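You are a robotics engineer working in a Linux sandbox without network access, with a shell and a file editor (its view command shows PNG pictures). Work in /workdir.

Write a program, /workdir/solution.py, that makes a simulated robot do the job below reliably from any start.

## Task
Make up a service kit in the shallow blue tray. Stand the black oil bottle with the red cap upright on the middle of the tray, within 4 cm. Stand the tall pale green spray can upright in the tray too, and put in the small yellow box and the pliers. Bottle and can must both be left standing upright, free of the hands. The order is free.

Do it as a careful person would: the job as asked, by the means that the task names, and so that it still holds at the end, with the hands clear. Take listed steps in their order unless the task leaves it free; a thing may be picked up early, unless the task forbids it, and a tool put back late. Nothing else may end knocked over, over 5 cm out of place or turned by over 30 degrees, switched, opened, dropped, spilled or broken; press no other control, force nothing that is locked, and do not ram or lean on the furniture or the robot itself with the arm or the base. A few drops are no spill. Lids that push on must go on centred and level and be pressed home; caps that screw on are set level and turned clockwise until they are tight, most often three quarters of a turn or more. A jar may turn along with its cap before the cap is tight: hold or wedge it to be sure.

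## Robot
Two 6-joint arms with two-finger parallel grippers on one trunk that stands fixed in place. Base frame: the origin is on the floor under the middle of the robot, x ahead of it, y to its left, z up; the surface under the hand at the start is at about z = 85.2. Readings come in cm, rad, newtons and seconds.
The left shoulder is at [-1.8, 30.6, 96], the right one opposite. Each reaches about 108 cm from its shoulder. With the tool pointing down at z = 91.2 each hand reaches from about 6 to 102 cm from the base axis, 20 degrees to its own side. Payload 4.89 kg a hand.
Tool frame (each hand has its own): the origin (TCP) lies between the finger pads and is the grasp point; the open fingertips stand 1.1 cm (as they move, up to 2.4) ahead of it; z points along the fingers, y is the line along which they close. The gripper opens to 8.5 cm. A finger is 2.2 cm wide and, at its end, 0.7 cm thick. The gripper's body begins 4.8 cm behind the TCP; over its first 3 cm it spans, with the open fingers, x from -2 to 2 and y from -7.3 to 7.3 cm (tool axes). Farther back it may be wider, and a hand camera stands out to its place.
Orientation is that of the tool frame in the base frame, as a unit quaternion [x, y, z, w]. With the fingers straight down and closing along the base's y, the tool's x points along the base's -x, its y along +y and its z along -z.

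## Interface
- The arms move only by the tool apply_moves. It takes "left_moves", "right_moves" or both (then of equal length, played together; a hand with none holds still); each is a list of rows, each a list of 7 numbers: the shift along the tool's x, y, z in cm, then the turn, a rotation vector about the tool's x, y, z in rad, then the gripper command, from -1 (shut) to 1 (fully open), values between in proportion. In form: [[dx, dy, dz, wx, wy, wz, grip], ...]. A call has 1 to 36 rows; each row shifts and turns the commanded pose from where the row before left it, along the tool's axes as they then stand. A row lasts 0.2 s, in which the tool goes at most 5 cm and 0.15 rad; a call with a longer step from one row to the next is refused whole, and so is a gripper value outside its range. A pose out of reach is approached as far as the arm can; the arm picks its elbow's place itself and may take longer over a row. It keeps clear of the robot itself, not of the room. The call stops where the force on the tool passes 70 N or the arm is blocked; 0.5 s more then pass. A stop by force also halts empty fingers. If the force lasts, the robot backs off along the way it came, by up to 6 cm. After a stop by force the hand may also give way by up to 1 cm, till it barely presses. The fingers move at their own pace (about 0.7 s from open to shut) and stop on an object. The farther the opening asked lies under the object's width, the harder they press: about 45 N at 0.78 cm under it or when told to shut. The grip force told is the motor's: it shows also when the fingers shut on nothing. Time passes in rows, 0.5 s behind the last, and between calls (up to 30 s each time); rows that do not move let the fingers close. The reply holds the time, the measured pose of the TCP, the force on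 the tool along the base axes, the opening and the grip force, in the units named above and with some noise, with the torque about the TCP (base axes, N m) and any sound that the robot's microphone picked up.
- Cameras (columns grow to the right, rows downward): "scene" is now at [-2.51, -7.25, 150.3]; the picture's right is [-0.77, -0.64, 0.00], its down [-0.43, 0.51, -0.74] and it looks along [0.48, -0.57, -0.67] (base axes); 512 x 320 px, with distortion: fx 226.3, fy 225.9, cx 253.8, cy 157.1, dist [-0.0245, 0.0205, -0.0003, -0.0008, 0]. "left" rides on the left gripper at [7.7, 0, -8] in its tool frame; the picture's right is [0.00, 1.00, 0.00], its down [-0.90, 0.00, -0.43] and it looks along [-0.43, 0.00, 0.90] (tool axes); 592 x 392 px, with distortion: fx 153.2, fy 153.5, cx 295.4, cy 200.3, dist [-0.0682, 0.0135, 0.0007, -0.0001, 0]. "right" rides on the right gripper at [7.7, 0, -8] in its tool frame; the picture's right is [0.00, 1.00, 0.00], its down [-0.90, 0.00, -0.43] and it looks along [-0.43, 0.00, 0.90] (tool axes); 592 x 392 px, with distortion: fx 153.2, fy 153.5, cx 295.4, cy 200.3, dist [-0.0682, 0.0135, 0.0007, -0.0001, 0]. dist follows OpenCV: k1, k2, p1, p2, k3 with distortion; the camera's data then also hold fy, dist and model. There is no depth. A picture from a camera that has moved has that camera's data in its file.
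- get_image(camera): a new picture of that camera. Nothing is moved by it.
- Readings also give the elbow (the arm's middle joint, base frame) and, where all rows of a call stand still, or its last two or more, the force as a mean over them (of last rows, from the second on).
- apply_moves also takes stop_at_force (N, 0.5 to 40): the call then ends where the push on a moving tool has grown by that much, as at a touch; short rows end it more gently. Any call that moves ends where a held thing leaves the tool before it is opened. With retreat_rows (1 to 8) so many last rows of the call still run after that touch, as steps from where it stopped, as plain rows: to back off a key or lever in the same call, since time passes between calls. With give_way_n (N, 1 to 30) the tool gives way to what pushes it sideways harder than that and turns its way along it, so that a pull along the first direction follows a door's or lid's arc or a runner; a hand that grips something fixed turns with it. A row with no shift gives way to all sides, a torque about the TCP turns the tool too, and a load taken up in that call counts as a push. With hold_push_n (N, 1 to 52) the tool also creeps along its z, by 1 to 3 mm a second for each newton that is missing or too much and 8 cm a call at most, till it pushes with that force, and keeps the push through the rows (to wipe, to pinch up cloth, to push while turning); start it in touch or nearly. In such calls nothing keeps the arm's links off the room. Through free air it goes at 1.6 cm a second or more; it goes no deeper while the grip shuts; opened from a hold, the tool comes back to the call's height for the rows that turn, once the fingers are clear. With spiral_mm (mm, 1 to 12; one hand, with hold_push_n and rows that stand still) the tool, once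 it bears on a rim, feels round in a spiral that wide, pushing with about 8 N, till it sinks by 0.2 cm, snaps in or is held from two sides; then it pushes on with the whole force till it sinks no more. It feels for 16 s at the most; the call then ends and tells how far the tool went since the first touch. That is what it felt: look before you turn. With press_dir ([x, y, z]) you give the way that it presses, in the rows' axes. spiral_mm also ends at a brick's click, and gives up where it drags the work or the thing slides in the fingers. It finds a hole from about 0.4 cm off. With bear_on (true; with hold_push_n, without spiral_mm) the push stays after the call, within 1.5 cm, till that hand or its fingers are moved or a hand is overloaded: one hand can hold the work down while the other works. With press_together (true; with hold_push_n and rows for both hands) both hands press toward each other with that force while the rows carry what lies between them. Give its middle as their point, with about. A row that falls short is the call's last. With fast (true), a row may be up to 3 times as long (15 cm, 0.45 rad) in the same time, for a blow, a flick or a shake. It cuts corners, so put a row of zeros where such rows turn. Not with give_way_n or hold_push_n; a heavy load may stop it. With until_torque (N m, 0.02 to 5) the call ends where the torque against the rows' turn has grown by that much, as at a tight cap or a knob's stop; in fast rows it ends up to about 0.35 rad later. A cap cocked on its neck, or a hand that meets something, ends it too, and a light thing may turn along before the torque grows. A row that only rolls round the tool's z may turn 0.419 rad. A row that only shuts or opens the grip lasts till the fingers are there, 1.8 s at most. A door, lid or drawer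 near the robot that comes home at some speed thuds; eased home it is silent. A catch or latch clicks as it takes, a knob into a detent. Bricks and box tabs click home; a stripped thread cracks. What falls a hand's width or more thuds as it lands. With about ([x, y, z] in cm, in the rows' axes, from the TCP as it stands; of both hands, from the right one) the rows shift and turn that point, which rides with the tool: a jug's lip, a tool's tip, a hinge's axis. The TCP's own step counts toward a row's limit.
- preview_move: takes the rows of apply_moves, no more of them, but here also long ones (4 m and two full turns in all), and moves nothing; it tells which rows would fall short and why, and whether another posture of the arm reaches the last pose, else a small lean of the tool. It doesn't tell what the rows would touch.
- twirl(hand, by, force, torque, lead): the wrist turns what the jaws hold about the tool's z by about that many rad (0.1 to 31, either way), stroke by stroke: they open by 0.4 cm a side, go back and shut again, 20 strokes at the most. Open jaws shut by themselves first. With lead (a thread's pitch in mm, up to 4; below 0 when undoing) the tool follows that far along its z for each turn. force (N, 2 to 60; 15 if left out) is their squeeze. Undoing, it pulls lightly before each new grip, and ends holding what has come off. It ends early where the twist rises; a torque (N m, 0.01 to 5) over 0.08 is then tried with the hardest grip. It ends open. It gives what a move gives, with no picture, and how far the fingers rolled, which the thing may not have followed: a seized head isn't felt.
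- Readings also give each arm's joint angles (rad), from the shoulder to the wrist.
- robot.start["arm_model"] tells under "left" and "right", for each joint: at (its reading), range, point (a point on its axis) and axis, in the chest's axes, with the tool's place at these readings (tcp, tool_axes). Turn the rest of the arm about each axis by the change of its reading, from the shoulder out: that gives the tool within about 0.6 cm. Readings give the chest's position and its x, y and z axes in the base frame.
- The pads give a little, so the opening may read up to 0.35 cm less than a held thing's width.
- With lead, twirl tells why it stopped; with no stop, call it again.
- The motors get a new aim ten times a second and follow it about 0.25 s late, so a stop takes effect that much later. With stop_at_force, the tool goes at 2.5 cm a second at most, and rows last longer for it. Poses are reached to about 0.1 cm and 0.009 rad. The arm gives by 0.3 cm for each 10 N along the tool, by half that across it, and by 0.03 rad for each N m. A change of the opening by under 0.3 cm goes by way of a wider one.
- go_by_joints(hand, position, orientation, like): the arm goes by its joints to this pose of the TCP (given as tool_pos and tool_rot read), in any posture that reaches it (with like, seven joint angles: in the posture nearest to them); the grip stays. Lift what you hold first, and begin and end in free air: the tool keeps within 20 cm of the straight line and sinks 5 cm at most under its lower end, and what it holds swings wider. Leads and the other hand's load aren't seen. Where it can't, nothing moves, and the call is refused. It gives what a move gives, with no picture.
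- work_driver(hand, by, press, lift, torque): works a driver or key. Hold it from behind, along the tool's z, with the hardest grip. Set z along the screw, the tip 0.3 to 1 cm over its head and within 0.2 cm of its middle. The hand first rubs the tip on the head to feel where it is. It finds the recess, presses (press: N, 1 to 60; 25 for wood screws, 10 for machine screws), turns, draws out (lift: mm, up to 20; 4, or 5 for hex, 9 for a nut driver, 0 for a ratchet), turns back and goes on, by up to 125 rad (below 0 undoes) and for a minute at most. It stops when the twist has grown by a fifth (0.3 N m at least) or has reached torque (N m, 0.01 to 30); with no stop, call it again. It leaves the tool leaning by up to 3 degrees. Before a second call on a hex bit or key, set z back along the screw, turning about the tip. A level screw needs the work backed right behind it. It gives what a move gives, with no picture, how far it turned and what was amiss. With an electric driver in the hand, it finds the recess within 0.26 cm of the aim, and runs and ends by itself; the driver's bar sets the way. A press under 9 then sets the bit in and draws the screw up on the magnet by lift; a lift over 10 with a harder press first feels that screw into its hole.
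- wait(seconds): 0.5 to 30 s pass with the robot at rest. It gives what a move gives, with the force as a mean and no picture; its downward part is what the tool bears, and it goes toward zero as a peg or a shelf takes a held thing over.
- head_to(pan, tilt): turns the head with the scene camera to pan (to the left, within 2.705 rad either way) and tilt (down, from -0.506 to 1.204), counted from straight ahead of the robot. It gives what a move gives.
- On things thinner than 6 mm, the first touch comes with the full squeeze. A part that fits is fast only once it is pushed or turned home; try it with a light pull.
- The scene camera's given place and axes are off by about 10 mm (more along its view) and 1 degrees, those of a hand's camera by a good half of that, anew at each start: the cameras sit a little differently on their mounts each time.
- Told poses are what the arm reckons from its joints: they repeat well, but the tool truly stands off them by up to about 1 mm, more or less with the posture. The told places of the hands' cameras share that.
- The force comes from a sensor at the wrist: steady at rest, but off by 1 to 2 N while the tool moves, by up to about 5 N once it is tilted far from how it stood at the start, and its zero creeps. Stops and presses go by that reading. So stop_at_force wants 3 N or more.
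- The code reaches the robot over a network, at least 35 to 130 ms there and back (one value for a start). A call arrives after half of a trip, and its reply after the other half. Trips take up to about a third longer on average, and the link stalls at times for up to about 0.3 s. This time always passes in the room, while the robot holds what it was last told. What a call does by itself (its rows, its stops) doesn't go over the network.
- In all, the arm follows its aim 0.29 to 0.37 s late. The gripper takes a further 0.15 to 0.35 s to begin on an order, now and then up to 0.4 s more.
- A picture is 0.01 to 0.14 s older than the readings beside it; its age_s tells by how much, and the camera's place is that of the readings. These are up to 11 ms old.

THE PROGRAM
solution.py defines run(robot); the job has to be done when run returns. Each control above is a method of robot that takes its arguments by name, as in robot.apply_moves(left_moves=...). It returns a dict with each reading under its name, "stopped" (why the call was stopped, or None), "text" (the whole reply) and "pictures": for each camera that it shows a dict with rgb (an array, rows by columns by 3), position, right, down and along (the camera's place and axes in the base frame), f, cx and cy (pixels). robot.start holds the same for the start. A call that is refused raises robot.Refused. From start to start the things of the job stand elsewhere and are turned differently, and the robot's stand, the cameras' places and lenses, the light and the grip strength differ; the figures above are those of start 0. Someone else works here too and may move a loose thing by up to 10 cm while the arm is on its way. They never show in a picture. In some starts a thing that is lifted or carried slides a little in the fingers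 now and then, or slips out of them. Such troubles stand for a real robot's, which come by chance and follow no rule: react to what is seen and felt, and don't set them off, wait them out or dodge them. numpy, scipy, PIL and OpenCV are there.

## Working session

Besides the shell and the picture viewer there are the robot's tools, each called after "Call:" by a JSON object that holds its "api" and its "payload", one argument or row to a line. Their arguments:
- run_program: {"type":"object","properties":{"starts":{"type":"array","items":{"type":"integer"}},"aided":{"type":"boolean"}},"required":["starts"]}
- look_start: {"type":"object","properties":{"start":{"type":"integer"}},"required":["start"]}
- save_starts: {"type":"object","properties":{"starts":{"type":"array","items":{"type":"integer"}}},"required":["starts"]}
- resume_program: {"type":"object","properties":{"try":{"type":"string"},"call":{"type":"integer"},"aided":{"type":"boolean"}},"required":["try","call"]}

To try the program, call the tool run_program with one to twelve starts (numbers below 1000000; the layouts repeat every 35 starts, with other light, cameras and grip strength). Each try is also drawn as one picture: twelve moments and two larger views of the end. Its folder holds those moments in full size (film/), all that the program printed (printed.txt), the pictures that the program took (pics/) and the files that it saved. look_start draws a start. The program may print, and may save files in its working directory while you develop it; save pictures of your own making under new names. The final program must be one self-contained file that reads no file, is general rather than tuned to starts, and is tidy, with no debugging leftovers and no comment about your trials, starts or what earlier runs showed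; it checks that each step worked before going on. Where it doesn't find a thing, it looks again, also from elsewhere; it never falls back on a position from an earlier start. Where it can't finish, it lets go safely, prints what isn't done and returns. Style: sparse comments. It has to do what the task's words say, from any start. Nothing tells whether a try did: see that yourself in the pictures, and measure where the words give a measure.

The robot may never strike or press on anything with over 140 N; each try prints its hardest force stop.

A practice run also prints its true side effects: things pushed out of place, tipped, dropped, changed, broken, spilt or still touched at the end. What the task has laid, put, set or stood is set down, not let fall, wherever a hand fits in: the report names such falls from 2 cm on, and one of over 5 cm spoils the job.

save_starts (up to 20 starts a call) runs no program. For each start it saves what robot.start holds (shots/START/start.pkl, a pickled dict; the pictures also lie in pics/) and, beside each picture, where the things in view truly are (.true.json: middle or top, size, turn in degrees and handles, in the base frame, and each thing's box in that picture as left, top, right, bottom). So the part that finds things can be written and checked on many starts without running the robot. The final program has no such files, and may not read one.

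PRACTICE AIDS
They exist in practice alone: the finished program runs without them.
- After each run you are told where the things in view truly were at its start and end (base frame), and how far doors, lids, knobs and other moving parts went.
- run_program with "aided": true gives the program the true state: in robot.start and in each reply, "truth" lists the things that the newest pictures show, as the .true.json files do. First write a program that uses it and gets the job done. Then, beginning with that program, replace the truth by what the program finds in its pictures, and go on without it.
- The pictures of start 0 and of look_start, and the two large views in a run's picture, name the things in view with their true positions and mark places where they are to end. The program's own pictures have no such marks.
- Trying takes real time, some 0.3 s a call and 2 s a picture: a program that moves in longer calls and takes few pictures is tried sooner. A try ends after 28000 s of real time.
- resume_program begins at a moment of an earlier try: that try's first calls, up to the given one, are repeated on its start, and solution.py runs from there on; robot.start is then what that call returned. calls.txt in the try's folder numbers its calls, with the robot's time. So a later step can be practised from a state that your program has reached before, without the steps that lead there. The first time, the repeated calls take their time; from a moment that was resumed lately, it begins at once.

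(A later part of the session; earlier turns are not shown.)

View /workdir/v/m.png

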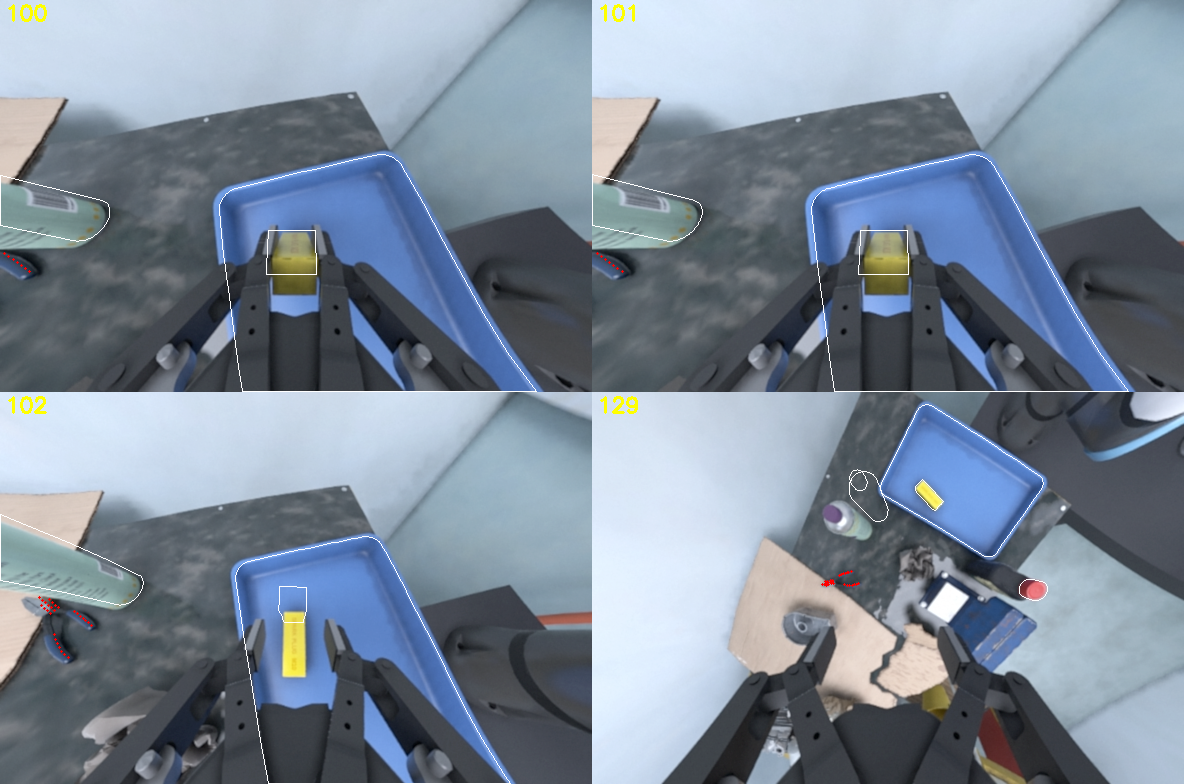

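```bash
cd /workdir && wc -l src/*.py && cat src/a_head.py src/b_arm.py
```

```text
   89 src/a_head.py
  125 src/b_arm.py
  184 src/c_camera.py
  278 src/d_find.py
   70 src/d_map.py
  176 src/e_room.py
  198 src/f_plan.py
  439 src/g_job.py
 1559 total
"""Make up a service kit: oil bottle, spray can, yellow box and pliers go into the blue tray.

Lengths are in cm, angles in rad, in the robot's base frame. A thing's own frame has its origin
in the middle of its foot and z up.
"""
import itertools
from collections import namedtuple

import cv2
import numpy as np
from scipy import ndimage, optimize
from scipy.spatial.transform import Rotation

BENCH = 85.2
TRAY_FLOOR = BENCH + 0.4
FULL_OPEN = 8.5
UP = np.array([0.0, 0.0, 1.0])
HANDS = ("left", "right")

Pose = namedtuple("Pose", "p R")


def unit(v):
    v = np.asarray(v, float)
    return v / (np.linalg.norm(v, axis=-1, keepdims=True) + 1e-12)


def turn(vector):
    vector = np.asarray(vector, float)
    return Rotation.from_rotvec(vector.reshape(-1, 3)).as_matrix().reshape(vector.shape[:-1] + (3, 3))


def turn_z(angle):
    return turn(np.multiply.outer(angle, UP))


def turn_between(R0, R1):
    return Rotation.from_matrix(R1 @ R0.T).as_rotvec()


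def heading(R):
    return np.arctan2(R[1, 0] - R[0, 1], R[0, 0] + R[1, 1])


def wrap(angle, period=2 * np.pi):
    return (angle + period / 2) % period - period / 2


def apply(pose, points):
    return pose.p[..., None, :] + points @ np.swapaxes(pose.R, -1, -2)


def compose(a, b):
    return Pose(a.p + (a.R @ b.p[..., None])[..., 0], a.R @ b.R)


def invert(pose):
    R = np.swapaxes(pose.R, -1, -2)
    return Pose(-(R @ pose.p[..., None])[..., 0], R)


def shifted(pose, by):
    return Pose(pose.p + by, pose.R)


def nth(poses, index):
    return Pose(poses.p[index], poses.R[index])


def stack(poses):
    return Pose(np.array([q.p for q in poses]), np.array([q.R for q in poses]))


def join(paths):
    return Pose(np.concatenate([q.p for q in paths]), np.concatenate([q.R for q in paths]))


def standing(x, y, yaw=0.0, z=BENCH):
    return Pose(np.array([x, y, z], float), turn_z(yaw))


def tool_axes(yaw, lean=0.0):
    """Fingers down with the camera toward yaw, then leaning about the line along which they close."""
    return turn_z(yaw) @ np.diag([1.0, -1.0, -1.0]) @ turn([0.0, lean, 0.0])


def lean_of(R):
    return np.arccos(np.clip(R[..., 2, 2], -1, 1))


# ---------------------------------------------------------------- the robot's shape

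class Arm:
    """Closed-form kinematics in the elbow-up posture, and the links as balls."""

    UPPER, FORE, SIDE, LINK, TOOL = 42.5, 39.2, 13.4, 10.0, 24.2
    LOW = np.array([-2.85, -1.55, 0.22, -1.05, 0.45, -2.93])
    HIGH = np.array([2.85, 1.85, 2.80, 4.65, 2.70, 2.93])
    RADII = np.repeat([9.3, 8.0, 6.4, 5.6, 5.2], [5, 2, 8, 3, 3])

    def __init__(self, hand, start):
        model = start["arm_model"][hand]
        self.base = np.add(model["point"][0], start["chest position"])
        self.mirror = np.array([1.0, -1.0 if hand == "left" else 1.0, 1.0])

    def shoulder(self, angles):
        return self.base + 13.8 * np.c_[-np.sin(angles), np.cos(angles), 0 * angles] * self.mirror

    def raised(self, tool, rise):
        """The pose that much higher, drawn in toward the shoulder if it would be out of reach."""
        inward = unit((self.base - tool.p + self.TOOL * tool.R[:, 2]) * [1, 1, 0])
        options = Pose(tool.p + rise * (UP + np.outer(np.arange(0, 1.3, 0.1), inward)), np.tile(tool.R, (13, 1, 1)))
        return nth(options, np.argmax(self.solve(options)[0][:, 2] > self.LOW[2] + 0.05))

    def solve(self, tool):
        """Joint angles, whether they are within reach, and the middles of the links' balls."""
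        x, z = tool.R[..., 0] * self.mirror, tool.R[..., 2] * self.mirror
        wrist = (tool.p - self.base) * self.mirror - self.TOOL * z
        radius = np.hypot(wrist[..., 0], wrist[..., 1])
        q1 = np.arctan2(wrist[..., 1], wrist[..., 0]) - np.arcsin(self.SIDE / np.maximum(radius, self.SIDE))
        out = np.stack([np.cos(q1), np.sin(q1), 0 * q1], -1)
        side = np.cross(UP, out)

        def along(angle):
            return np.sin(angle)[..., None] * out + np.cos(angle)[..., None] * UP

        q5 = np.arccos(np.clip((z * side).sum(-1), -1, 1))
        pitch = np.arctan2((z * out).sum(-1), z[..., 2]) % (2 * np.pi) - np.pi / 2
        link = along(pitch)
        far, high = ((wrist - self.LINK * link) * out).sum(-1), (wrist - self.LINK * link)[..., 2]
        bend = (far ** 2 + high ** 2 - self.UPPER ** 2 - self.FORE ** 2) / (2 * self.UPPER * self.FORE)
        q3 = np.arccos(np.clip(bend, -1, 1))
        q2 = np.arctan2(far, high) - np.arctan2(self.FORE * np.sin(q3), self.UPPER + self.FORE * np.cos(q3))
        q6 = np.arctan2((np.cross(-link, x) * z).sum(-1), (-link * x).sum(-1))
        q = np.stack([q1, q2, q3, q2 + q3 + np.pi / 2 - pitch, q5, q6], -1)
        ok = (radius > self.SIDE + 3) & np.all((q > self.LOW) & (q < self.HIGH), -1)

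        upper, fore = self.UPPER * along(q2), self.FORE * along(q2 + q3)
        balls = [13.8 * side + t * upper for t in np.linspace(0, 1, 5)]
        balls += [upper + 0.7 * side, upper + 0.7 * side + 0.12 * fore]
        balls += [upper + 0.7 * side + t * fore for t in np.linspace(0.25, 1, 8)]
        balls += [upper + fore + s * side for s in (5.0, 9.5, 13.4)]
        balls += [wrist - 5 * link, wrist, wrist - 2 * z]
        return q, ok, self.base + np.stack(balls, -2) * self.mirror


def finger_reach(opening):
    return np.sqrt(5.7 ** 2 - (opening / 2 - 0.6) ** 2) - 3.3


FINGER_BALLS = 12


def hand_balls(opening, camera):
    """Rows of x, y, z, radius in the tool frame; the pads come first."""
    half, tip = opening / 2, finger_reach(opening)
    balls = [(x, s * (half + 0.5), tip - back, 0.62) for back in (0.62, 1.7, 2.8) for s in (-1, 1) for x in (-0.5, 0.5)]
    for s in (-1, 1):
        knuckle, top = np.array([s * (half + 2.1), tip - 5.3]), np.array([s * 6.1, -6.2 - 0.27 * opening])
        balls += [(0, s * (half + 0.9), tip - 4.3, 1.3), (0, *knuckle, 1.4), (0, *(knuckle + top) / 2, 1.4), (0, *top, 1.5)]
        balls += [(x, s * y, z, r) for x in (-0.8, 0.8) for y, z, r in ((1.1, -6.05, 1.25), (0.6 * half + 0.9, tip - 6.4, 1.2))]
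    balls += [(0, 0, -11.6, 4.4), (0, 0, -15.5, 4.5), (0, 0, -19.5, 4.5), (0, 2, -9, 2.4), (0, -2, -9, 2.4), (-4, 0, -10.3, 2.4)]
    balls += [(*(camera + [0.5, 0, -1.1]), 2.1), (*(camera * [0.6, 0.6, 1] + [0, 0, -2.6]), 1.4)]
    return np.array(balls, float)


# ---------------------------------------------------------------- the things' shapes

def ring(half_x, half_y, corner, z, n=24):
    a = (np.arange(n) + 0.5) * 2 * np.pi / n
    return np.c_[np.sign(np.cos(a)) * (half_x - corner) + corner * np.cos(a),
                 np.sign(np.sin(a)) * (half_y - corner) + corner * np.sin(a), np.full(n, z)]


def drum(radius, low, high):
    return np.concatenate([ring(radius, radius, radius, z) for z in (low, high)])


# blocks: middle x, half length, half width, corner radius, bottom, top
BLOCKS = {
    "bottle": [(0, 5.9, 2.95, 1.2, 0, 16.2), (0, 4.6, 2.6, 1.5, 16, 17.9), (0, 3.0, 2.0, 1.5, 17.5, 19.4), (0, 2, 2, 2, 19, 22.6)],
    "can": [(0, 3.3, 3.3, 3.3, 0, 19.2), (0, 2.5, 2.5, 2.5, 19, 20.6), (0, 1.5, 1.5, 1.5, 20, 23.7)],
    "box": [(0, 1.3, 1.5, 0, 0, 8.5)],
    "pliers": [(-6.3, 4.2, 3.1, 1.0, 0, 1.2), (1.1, 3.4, 1.1, 1.0, 0, 1.2)],
}
BALLS = {
    "bottle": [(x, 0, z, 3.0) for x in (-3, 0, 3) for z in (3, 6.5, 10, 13.5)] + [(0, 0, 17, 2.8), (0, 0, 21, 2)]
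    + [(x, y, 0.8, 0.8) for x in (-5, 0, 5) for y in (-2.1, 2.1)],
    "can": [(0, 0, z, 3.3) for z in (3.3, 6.5, 9.7, 12.9, 16.1)] + [(0, 0, 21.7, 2)]
    + [(*p, 0.8) for p in ring(2.5, 2.5, 2.5, 0.8, 8)],
    "box": [(0, 0, z, 1.8) for z in (1.8, 4.2, 6.8)] + [(x, y, 0.5, 0.5) for x in (-0.9, 0.9) for y in (-1.1, 1.1)],
    "pliers": [(x, y, 0.6, 0.6) for x, y in ((-9.9, 3), (-8.3, 3), (-6.6, 2.7), (-4.8, 2.1), (-8.4, -1.9), (-6.3, -1.8), (-4, -1.7),
                                             (-2.3, 0), (0, 0.5), (0, -0.5), (2, 0), (3.9, 0))],
}
BALLS = {name: np.array(rows, float) for name, rows in BALLS.items()}
TRAY_HALF, TRAY_HEIGHT, TRAY_CORNER = (20.0, 12.5), 3.8, 2.8


def outline_distance(x, y, half_x, half_y, corner):
    dx, dy = np.abs(x) - half_x + corner, np.abs(y) - half_y + corner
    return np.hypot(np.maximum(dx, 0), np.maximum(dy, 0)) + np.minimum(np.maximum(dx, dy), 0) - corner


def prism_distance(across, upward):
    return np.hypot(np.maximum(across, 0), np.maximum(upward, 0)) + np.minimum(np.maximum(across, upward), 0)


def distance_to(name, pose, points):
    x, y, z = np.moveaxis((points - pose.p) @ pose.R, -1, 0)
    if name == "tray":
        return prism_distance(np.abs(outline_distance(x, y, *TRAY_HALF, TRAY_CORNER) + 0.9) - 0.9, z - TRAY_HEIGHT)
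    return np.min([prism_distance(outline_distance(x - mid, y, hx, hy, corner), np.maximum(low - z, z - high))
                   for mid, hx, hy, corner, low, high in BLOCKS[name]], 0)
```

```bash
cd /workdir && cat src/e_room.py src/f_plan.py
```

```text
# ---------------------------------------------------------------- clearance and paths

Grip = namedtuple("Grip", "hand opening held droop", defaults=(None, 0.0))  # held: (name, its pose in the tool frame)
LINKS = len(Arm.RADII)


def load_balls(held, on_the_way):
    """The held thing's balls in the tool frame. On the way, the pliers may swing down at any time."""
    name, in_hand = held
    poses = sagging(in_hand, np.linspace(0, 1.5, 4)) if name == "pliers" and on_the_way else in_hand
    points = apply(poses, BALLS[name][:, :3]).reshape(-1, 3)
    return np.c_[points, np.resize(BALLS[name][:, 3], len(points))]


class Room:
    """What is where, and how much room a hand's pose leaves."""

    def __init__(self, arms, cameras):
        self.arms, self.cameras = arms, cameras
        self.things, self.resting = {}, {}
        self.failed = {name: [] for name in BALLS}
        self.clutter = self.bounds = None

    def fence(self, discs):
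        """Keeps the arms over the area that these discs (x, y, radius) span: beyond it there may be walls."""
        outward = ring(1, 1, 1, 0, 32)[:, :2]
        self.bounds = outward, (discs[:, :2] @ outward.T + discs[:, 2:]).max(0)

    def within(self, points):
        outward, limits = self.bounds
        return (limits - points[..., :2] @ outward.T).min(-1)

    def body(self, grip, tool):
        arm = self.arms[grip.hand]
        q, ok, links = arm.solve(tool)
        hand = hand_balls(grip.opening, self.cameras[grip.hand])
        points, radii = np.concatenate([links, apply(tool, hand[:, :3])], -2), np.r_[arm.RADII, hand[:, 3]]
        return q, ok, points, radii

    def to_things(self, points, apart_from=()):
        return np.min([distance_to(name, pose, points) for name, pose in self.things.items() if name not in apart_from]
                      + [np.full(points.shape[:-1], 20.0)], 0)

    def gaps(self, grip, tools, target=None, on_the_way=False):
        """Each ball's gap at each tool pose, less a margin for what isn't known exactly; the balls; the joints."""
        q, ok, points, radii = self.body(grip, tools)
        own, knuckles = len(radii), LINKS + FINGER_BALLS
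        margin = np.r_[np.full(LINKS, 0.7), np.full(own - LINKS, 0.4)]
        if grip.held:
            balls = load_balls(grip.held, on_the_way)
            points = np.concatenate([points, apply(tools, balls[:, :3])], 1)
            radii, margin = np.r_[radii, balls[:, 3]], np.r_[margin, np.full(len(balls), 0.3)]
        gap = np.minimum(self.within(points), self.to_things(points, (target, grip.held and grip.held[0])))
        if self.clutter:
            gap[:, 2:] = np.minimum(gap[:, 2:], self.clutter.distance(points[:, 2:]))
        above = points[..., 2] - BENCH
        above[:, :2] += 5
        above[:, LINKS:knuckles] += 5
        above[:, knuckles:own] += 1
        above[:, own:] += 0.7 if on_the_way and grip.held and grip.held[0] != "pliers" else 20
        gap = np.minimum(gap, above)
        trunk = np.hypot(points[..., 0] + 3, points[..., 1]) - 6
        gap = np.minimum(gap, trunk) - radii - margin

        outer = np.r_[LINKS - 3:LINKS, LINKS + 8:len(radii)]
        own_arm = np.linalg.norm(points[:, outer, None] - points[:, None, :11], axis=-1) - radii[outer, None] - radii[:11]
        gap[:, outer] = np.minimum(gap[:, outer], own_arm.min(2) + 0.5)
        for hand, (other, other_radii) in self.resting.items():
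            if hand != grip.hand:
                large = other_radii > 2
                apart = np.linalg.norm(points[:, :, None] - other[large], axis=-1) - np.maximum(other_radii[large], 8)
                gap = np.minimum(gap, apart.min(2) - radii - 1)
        if target in self.things:
            rest = np.r_[:LINKS, knuckles:own]
            touch = distance_to(target, self.things[target], points[:, rest]) - radii[rest]
            gap[:, rest] = np.minimum(gap[:, rest], 4 * (touch - 0.15))
        gap[~ok] = -20
        return gap, points, q

    def clearance(self, grip, tools, target=None):
        ok = self.arms[grip.hand].solve(tools)[1]
        least = np.full(ok.shape, -20.0)
        if ok.any():
            least[ok] = self.gaps(grip, nth(tools, ok), target)[0].min(1)
        return least

    def swing_gaps(self, grip, start, tools):
        """The shoulder's least gap as it swings round from the start to each pose, whatever the route."""
        arm, angles = self.arms[grip.hand], np.linspace(-2.9, 2.9, 291)
        gaps = self.to_things(arm.shoulder(angles), (grip.held and grip.held[0],)) - arm.RADII[0] - 0.7
        at = np.clip(np.searchsorted(angles, arm.solve(start)[0][0]), 1, len(angles) - 1)
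        gaps = np.where(gaps >= gaps[at - 1:at + 1].min(), np.maximum(gaps, 0.5), gaps)
        least = np.r_[np.minimum.accumulate(gaps[:at][::-1])[::-1], np.minimum.accumulate(gaps[at:])]
        return np.interp(arm.solve(tools)[0][..., 0], angles, least)

    def path_gap(self, grip, path, enough, target=None):
        """The least gap along the path. A ball that is in a tight spot at either end may stay as near to it."""
        gap, points, q = self.gaps(grip, path, target, on_the_way=True)
        if gap[1:].min(initial=0) <= -20 or np.abs(np.diff(q, axis=0)).max(initial=0) > 0.6:
            return -20.0
        credit = 0
        for end in (0, -1):
            near = np.clip(2 - np.linalg.norm(points - points[end], axis=-1) / 5, 0, 1)
            credit = np.maximum(credit, (enough - gap[end] + 0.25) * near * (gap > gap[end] - 0.25))
        return (gap + credit)[1:].min()

    def route(self, grip, start, goal, lowest=BENCH, enough=2.5):
        """Up, across and down, no higher than needed. Returns the legs and their clearance."""
        across = np.cross(UP, unit((goal.p - start.p) * [1, 1, 0]))
        base = max(lowest, min(start.p[2], goal.p[2]))
        options = sorted(itertools.product((0, 1.5, 3, 4, 5, 6.5, 8, 11, 15, 20, 26, 33), (0, 6, -6, 13, -13), (0, 1)),
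                         key=lambda o: o[0] + 0.4 * abs(o[1]) + 8 * o[2])
        best = (None, -np.inf)
        for rise, bow, long_way in options:
            a, b = (self.arms[grip.hand].raised(q, max(base + rise - q.p[2], 0)) for q in (start, goal))
            middle = line(a, b, bow * across, long_way)
            if not self.arms[grip.hand].solve(middle)[1][1:].all():
                continue
            legs = [line(start, a), middle, line(b, goal)]
            gap = self.path_gap(grip, join(legs), enough)
            if gap >= enough:
                return legs, gap
            if gap > best[1] + 0.2:
                best = (legs, gap)
        return best


def line(start, goal, bow=0.0, long_way=False):
    """Poses from start to goal; the turn about the vertical is kept apart, so that upright stays upright."""
    spin = heading(goal.R @ start.R.T)
    if long_way:
        spin -= np.copysign(2 * np.pi, spin)
    rest = turn_between(start.R, turn_z(-spin) @ goal.R)
    steps = max((np.linalg.norm(goal.p - start.p) + np.linalg.norm(bow)) / 2.0, (abs(spin) + np.linalg.norm(rest)) / 0.12)
    t = np.linspace(0, 1, int(np.ceil(steps)) + 1 + (steps == 0))[:, None]
    return Pose(start.p + t * (goal.p - start.p) + np.sin(np.pi * t) * bow, turn_z(spin * t[:, 0]) @ turn(t * rest) @ start.R)


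def pieces(path, most):
    """The path cut into even pieces of at most so many steps."""
    steps = len(path.p) - 1
    cuts = np.linspace(0, steps, 1 + int(np.ceil(steps / max(most, 1)))).round().astype(int)
    return [nth(path, slice(a, b + 1)) for a, b in zip(cuts, cuts[1:])]


def timed(path, speed, spin):
    """The path resampled to one pose a row, with a gentle start and end."""
    angles = Rotation.from_matrix(np.swapaxes(path.R[:-1], 1, 2) @ path.R[1:]).as_rotvec()
    cost = np.maximum(np.linalg.norm(np.diff(path.p, axis=0), axis=1) / speed, np.linalg.norm(angles, axis=1) / spin)
    clock = np.r_[0, np.cumsum(cost + 1e-9)]
    rows = 0 if clock[-1] < 0.01 else int(np.ceil(clock[-1])) + (2 if clock[-1] > 1 else 0)
    pace = np.minimum(1, np.minimum(np.arange(rows), np.arange(rows)[::-1]) / 3 + 1 / 3)
    at = np.interp(np.cumsum(pace) / max(pace.sum(), 1e-9) * clock[-1], clock, np.arange(len(clock)))
    i = np.minimum(at.astype(int), len(cost) - 1)
    t = (at - i)[:, None]
    return Pose(path.p[i] + t * (path.p[i + 1] - path.p[i]), path.R[i] @ turn(t * angles[i]))


def camera_poses(room, grip, start, eyes, aims):
    """Tool poses within reach that put the camera at the eyes with the aims in the free part of its picture,
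    and the effort of getting there."""
    eyes, aims = (np.repeat(a, 12, 0) for a in np.broadcast_arrays(eyes, aims))
    spins = np.arange(len(eyes)) * np.pi / 6
    z = unit(aims - eyes)
    x = unit(np.cross(np.c_[np.sin(spins), -np.cos(spins), 0 * spins], z))
    R = np.stack([x, np.cross(z, x), z], -1)
    tools = Pose(eyes - R @ room.cameras[grip.hand], R)
    q, ok, _ = room.arms[grip.hand].solve(tools)
    ok &= (z[:, 2] < -0.55) & (np.abs(q[:, 5]) < 2.6) & (room.swing_gaps(grip, start, tools) > 0.4)
    return nth(tools, ok), effort(room.arms[grip.hand], start, nth(tools, ok))


def effort(arm, start, tools):
    return np.abs(arm.solve(tools)[0] - arm.solve(start)[0]) @ [2, 1, 1, 1, 1, 1.5]


# ---------------------------------------------------------------- grips and places

ORDER = ("pliers", "box", "can", "bottle")
HOVER = 7.0
ABOVE_ALL = BENCH + 28
HANDLES = 10.0
WIDTH = {"bottle": 4.0, "can": 6.5, "box": 2.8, "pliers": 2.0}
APPROACH = {"bottle": 7.2, "can": FULL_OPEN, "box": 6.4, "pliers": 4.8}
RELEASE = {"bottle": 6.2, "can": FULL_OPEN, "box": 5.2, "pliers": 3.8}
MIDDLE = {"bottle": (0, 0, 9), "can": (0, 0, 10), "box": (0, 0, 4.25), "pliers": (-3, 0.5, 0.6)}
ALL_ROUND = np.arange(24) * np.pi / 12

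Plan = namedtuple("Plan", "tool legs gap merit")


def backed(tools, by):
    return Pose(tools.p - by * tools.R[..., 2], tools.R)


def lowest_point(name, pose):
    return (apply(pose, BALLS[name][:, :3])[:, 2] - BALLS[name][:, 3]).min()


def grips(name, pose):
    """Tool poses that take hold of the thing, and how much each is disliked."""
    if name == "bottle":
        rows = [((0, 0, 21.3), yaw, lean, 0.012 * abs(lean)) for yaw in ALL_ROUND for lean in range(-60, 61, 15)]
    elif name == "can":
        rows = [((0, 0, height), yaw, side * lean, cost + 0.3 * (side < 0)) for yaw in ALL_ROUND for side in (1, -1)
                for height, lean, cost in ((16.8, 55, 0.3), (15.5, 65, 0), (14.5, 78, 0.2))]
    elif name == "box" and lean_of(pose.R) < 0.5:
        rows = [((0, 0, 6.2), yaw, lean, 0.012 * abs(lean)) for yaw in ALL_ROUND[::6] for lean in range(-60, 61, 15)]
    else:
        flat = name == "pliers"
        long_axis = pose.R[:, 0 if flat else 2]
        point = apply(pose, np.array([(0.1, 0, 0.6) if flat else MIDDLE[name]]))[0]
        pose = standing(*point[:2], np.arctan2(long_axis[1], long_axis[0]), lowest_point(name, pose) + (0.1 if flat else 0.6))
        rows = [(1.1 * np.sin(np.radians(abs(lean))) * UP - finger_reach(WIDTH[name]) * tool_axes(yaw, np.radians(lean))[:, 2], yaw, lean,
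                 0.06 * abs(lean) + 0.002 * lean ** 2 + 0.8 * (yaw == 0) if flat else 0.012 * abs(lean))
                for yaw in (0, np.pi) for lean in np.arange(-4, 5) * (8 if flat else 11)]
    tools = stack([Pose(np.array(point, float), tool_axes(yaw, np.radians(lean))) for point, yaw, lean, _ in rows])
    return compose(pose, tools), np.array([row[3] for row in rows])


def in_tray(name, pose, tray):
    """How far the thing keeps within the tray's walls."""
    x, y, _ = np.moveaxis(apply(compose(invert(tray), pose), BALLS[name][:, :3]), -1, 0)
    return (-outline_distance(x, y, *TRAY_HALF, TRAY_CORNER) - 1.0 - BALLS[name][:, 3]).min(-1)


def is_done(name, things):
    if name not in things or "tray" not in things:
        return False
    pose, tray = things[name], things["tray"]
    if name == "bottle" and np.linalg.norm((pose.p - tray.p)[:2]) > 2.8:
        return False
    return in_tray(name, pose, tray) > -0.8 and (name in ("box", "pliers") or lean_of(pose.R) < 0.1)


def at_rest(name, R):
    """The nearest orientation in which the thing may be set down."""
    axes = {"box": np.r_[R.T, -R.T], "pliers": np.array([R[:, 2], -R[:, 2]])}.get(name, R.T[2:])
    axis = axes[np.argmax(axes[:, 2])]
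    return turn(unit(np.cross(axis, UP)) * np.arccos(np.clip(axis[2], -1, 1))) @ R


def in_the_way(room, name, spots):
    """Dislike of spots that things still to come will need: the flat pliers get the end that the bottle comes in by."""
    things, tray = room.things, room.things["tray"]
    to_come = [other for other in ORDER if other != name and other in things and not is_done(other, things)]
    side = np.sign((things["bottle"].p - tray.p) @ tray.R[:, 0]) if "bottle" in to_come else 0
    at_that_end = side * (spots - tray.p) @ tray.R[:, 0] > 0
    if name == "pliers":
        return 1.5 * ~at_that_end * bool({"box", "can"} & set(to_come))
    costs = 1.5 * at_that_end * ("pliers" in to_come)
    for other in {"bottle", "can"} & set(to_come):
        lane = np.linspace(things[other].p, tray.p, 20)
        costs = costs + 0.15 * np.clip(14 - np.linalg.norm(spots[:, None] - lane, axis=-1).min(1), 0, None)
    return costs


def places(room, name, pose):
    """Poses for the thing in the tray, turned about the vertical from pose, and how much each is disliked."""
    tray, rest = room.things["tray"], at_rest(name, pose.R)
    if name == "bottle":
        spots = apply(tray, np.array([(0, 0, 0), (1.5, 0, 0), (-1.5, 0, 0), (0, 1.5, 0), (0, -1.5, 0)]))
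        costs = np.linalg.norm(spots - tray.p, axis=1)
    else:
        spots = apply(tray, np.array([(side * x, y, 0) for side in (1, -1) for x in (9, 10.5, 12, 13.5, 15)
                                      for y in (-7, -5, -2.5, 0, 2.5, 5, 7)]))
        costs = in_the_way(room, name, spots)
    spots, costs = np.repeat(spots, 24, 0), np.repeat(costs, 24)
    across = rest[:, np.argmin(np.abs(rest[2]) + [0, 0.1, 0.2])]
    R = np.tile(turn_z(ALL_ROUND + heading(tray.R) - np.arctan2(across[1], across[0])), (len(spots) // 24, 1, 1)) @ rest
    p = spots - (R @ MIDDLE[name]) * [1, 1, 0]
    p[:, 2] = TRAY_FLOOR - lowest_point(name, Pose(np.zeros(3), rest))
    poses = Pose(p, R)
    keep = in_tray(name, poses, tray) > 0.9
    if name != "bottle":
        balls = apply(poses, BALLS[name][:, :3])
        off_middle = (np.linalg.norm((balls - tray.p)[..., :2], axis=-1) - BALLS[name][:, 3]).min(1)
        keep &= (off_middle > 7.5) | is_done("bottle", room.things)
        costs = costs + 0.25 * np.clip(10 - off_middle, 0, None)
    return nth(poses, keep), costs[keep]


def strain(arm, tools):
    """Dislike of postures near the ends of the arm's reach and of its joints' ranges."""
    q = arm.solve(tools)[0]
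    return np.clip(0.3 - np.minimum(q - arm.LOW, arm.HIGH - q), 0, None).sum(-1) * 4


def worth(gaps):
    return np.where(gaps > 0, 2.2 * np.sqrt(np.clip(gaps, 0, 2.5)), 5 * gaps - 1)


def rank_places(room, grip, start):
    """Tool poses that set the held thing down, best first; their gaps and merits."""
    name, in_hand = grip.held
    arm = room.arms[grip.hand]
    poses, costs = places(room, name, compose(start, in_hand))
    tools = compose(poses, invert(in_hand))
    swing = room.swing_gaps(grip, start, tools)
    keep = arm.solve(tools)[1] & arm.solve(backed(tools, HOVER))[1] & (swing > -0.5)
    tools, costs, swing = nth(tools, keep), costs[keep], swing[keep]
    gaps = np.minimum(room.clearance(Grip(grip.hand, RELEASE[name], grip.held), tools), swing + 1)
    gaps = np.minimum(gaps, room.clearance(Grip(grip.hand, RELEASE[name]), backed(tools, HOVER), name))
    merits = worth(gaps) - costs - 0.06 * effort(arm, start, tools) - strain(arm, tools)
    order = np.argsort(-merits)
    return nth(tools, order), gaps[order], merits[order]


def descent(grip, tool):
    """The last stretch to the pose that sets the thing down. Hanging pliers land on their handles and are laid over."""
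    if not grip.droop:
        return line(shifted(tool, 2.5 * UP), tool)
    angles = np.linspace(grip.droop, 0, 8)[:, None]
    arc = HANDLES * ((np.cos(angles) - 1) * (tool.R @ grip.held[1].R[:, 0]) + np.sin(angles) * UP)
    return Pose(tool.p + np.r_[[(*arc[0, :2], HANDLES + 2)], arc], np.tile(tool.R, (9, 1, 1)))


def plan_to(room, grip, start, tool, gap=np.inf, merit=0.0):
    """The way by which the held thing is set down with the tool at this pose."""
    down = descent(grip, tool)
    lowest = tool.p[2] + HANDLES + 3 if grip.held[0] == "pliers" else BENCH
    legs, way = room.route(grip, start, nth(down, 0), lowest, enough=1.0)
    if not legs:
        return None
    way = min(way, room.clearance(Grip(grip.hand, grip.opening), down, grip.held[0]).min() + 0.5)
    height = legs[1].p[0, 2] - tool.p[2]
    return Plan(tool, legs, min(gap, way), merit - 0.1 * max(height - 5, 0) + 3 * min(way - 1, 0))


def plan_carry(room, grip, start, tries=6):
    tools, gaps, merits = rank_places(room, grip, start)
    best = None
    for i in range(min(tries, len(gaps))):
        if best and best.merit > merits[i] - 0.4:
            break
        plan = plan_to(room, grip, start, nth(tools, i), gaps[i], merits[i])
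        if plan and (not best or plan.merit > best.merit):
            best = plan
    return best


def plan_pick(room, hand, start, name):
    """The grip from which the thing can best be brought to a place in the tray, with the route to above it."""
    arm, pose, empty = room.arms[hand], room.things[name], Grip(hand, APPROACH[name])
    tools, costs = grips(name, pose)
    for R in room.failed[name][1:]:
        costs = costs + np.clip(1.5 - np.linalg.norm(tools.R - R, axis=(1, 2)), 0, None)
    gaps = np.min([room.clearance(empty, backed(tools, by), name) for by in (0, HOVER / 2, HOVER)]
                  + [room.swing_gaps(empty, start, backed(tools, HOVER)) + 0.5], 0)
    merits = worth(gaps) - costs - 0.04 * effort(arm, start, tools) - strain(arm, tools)
    options = []
    for i in np.argsort(-merits):
        if gaps[i] < -1 or (len(options) > 3 and merits[i] + 3.3 < sorted(o[0] for o in options)[-3]) or len(options) > 30:
            break
        grip = Grip(hand, WIDTH[name], (name, compose(invert(nth(tools, i)), pose)))
        place_merits = rank_places(room, grip, nth(tools, i))[2]
        if len(place_merits):
            options.append((merits[i] + place_merits[0], i, grip))
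    best = None
    for promise, i, grip in sorted(options, reverse=True)[:5]:
        if best and best.merit > promise - 0.5:
            break
        tool = nth(tools, i)
        near = np.linalg.norm(start.p - backed(tool, HOVER).p) < 8
        for lowest in (BENCH,) if near else (ABOVE_ALL, BENCH):
            legs, gap = room.route(empty, start, backed(tool, HOVER), lowest)
            if gap > 0.5:
                break
        carry = gap > 0 and plan_carry(room, grip, shifted(tool, UP), tries=2)
        if carry and (not best or merits[i] + carry.merit > best.merit):
            best = Plan(tool, legs, min(gaps[i], gap, carry.gap), merits[i] + carry.merit)
    return best
```

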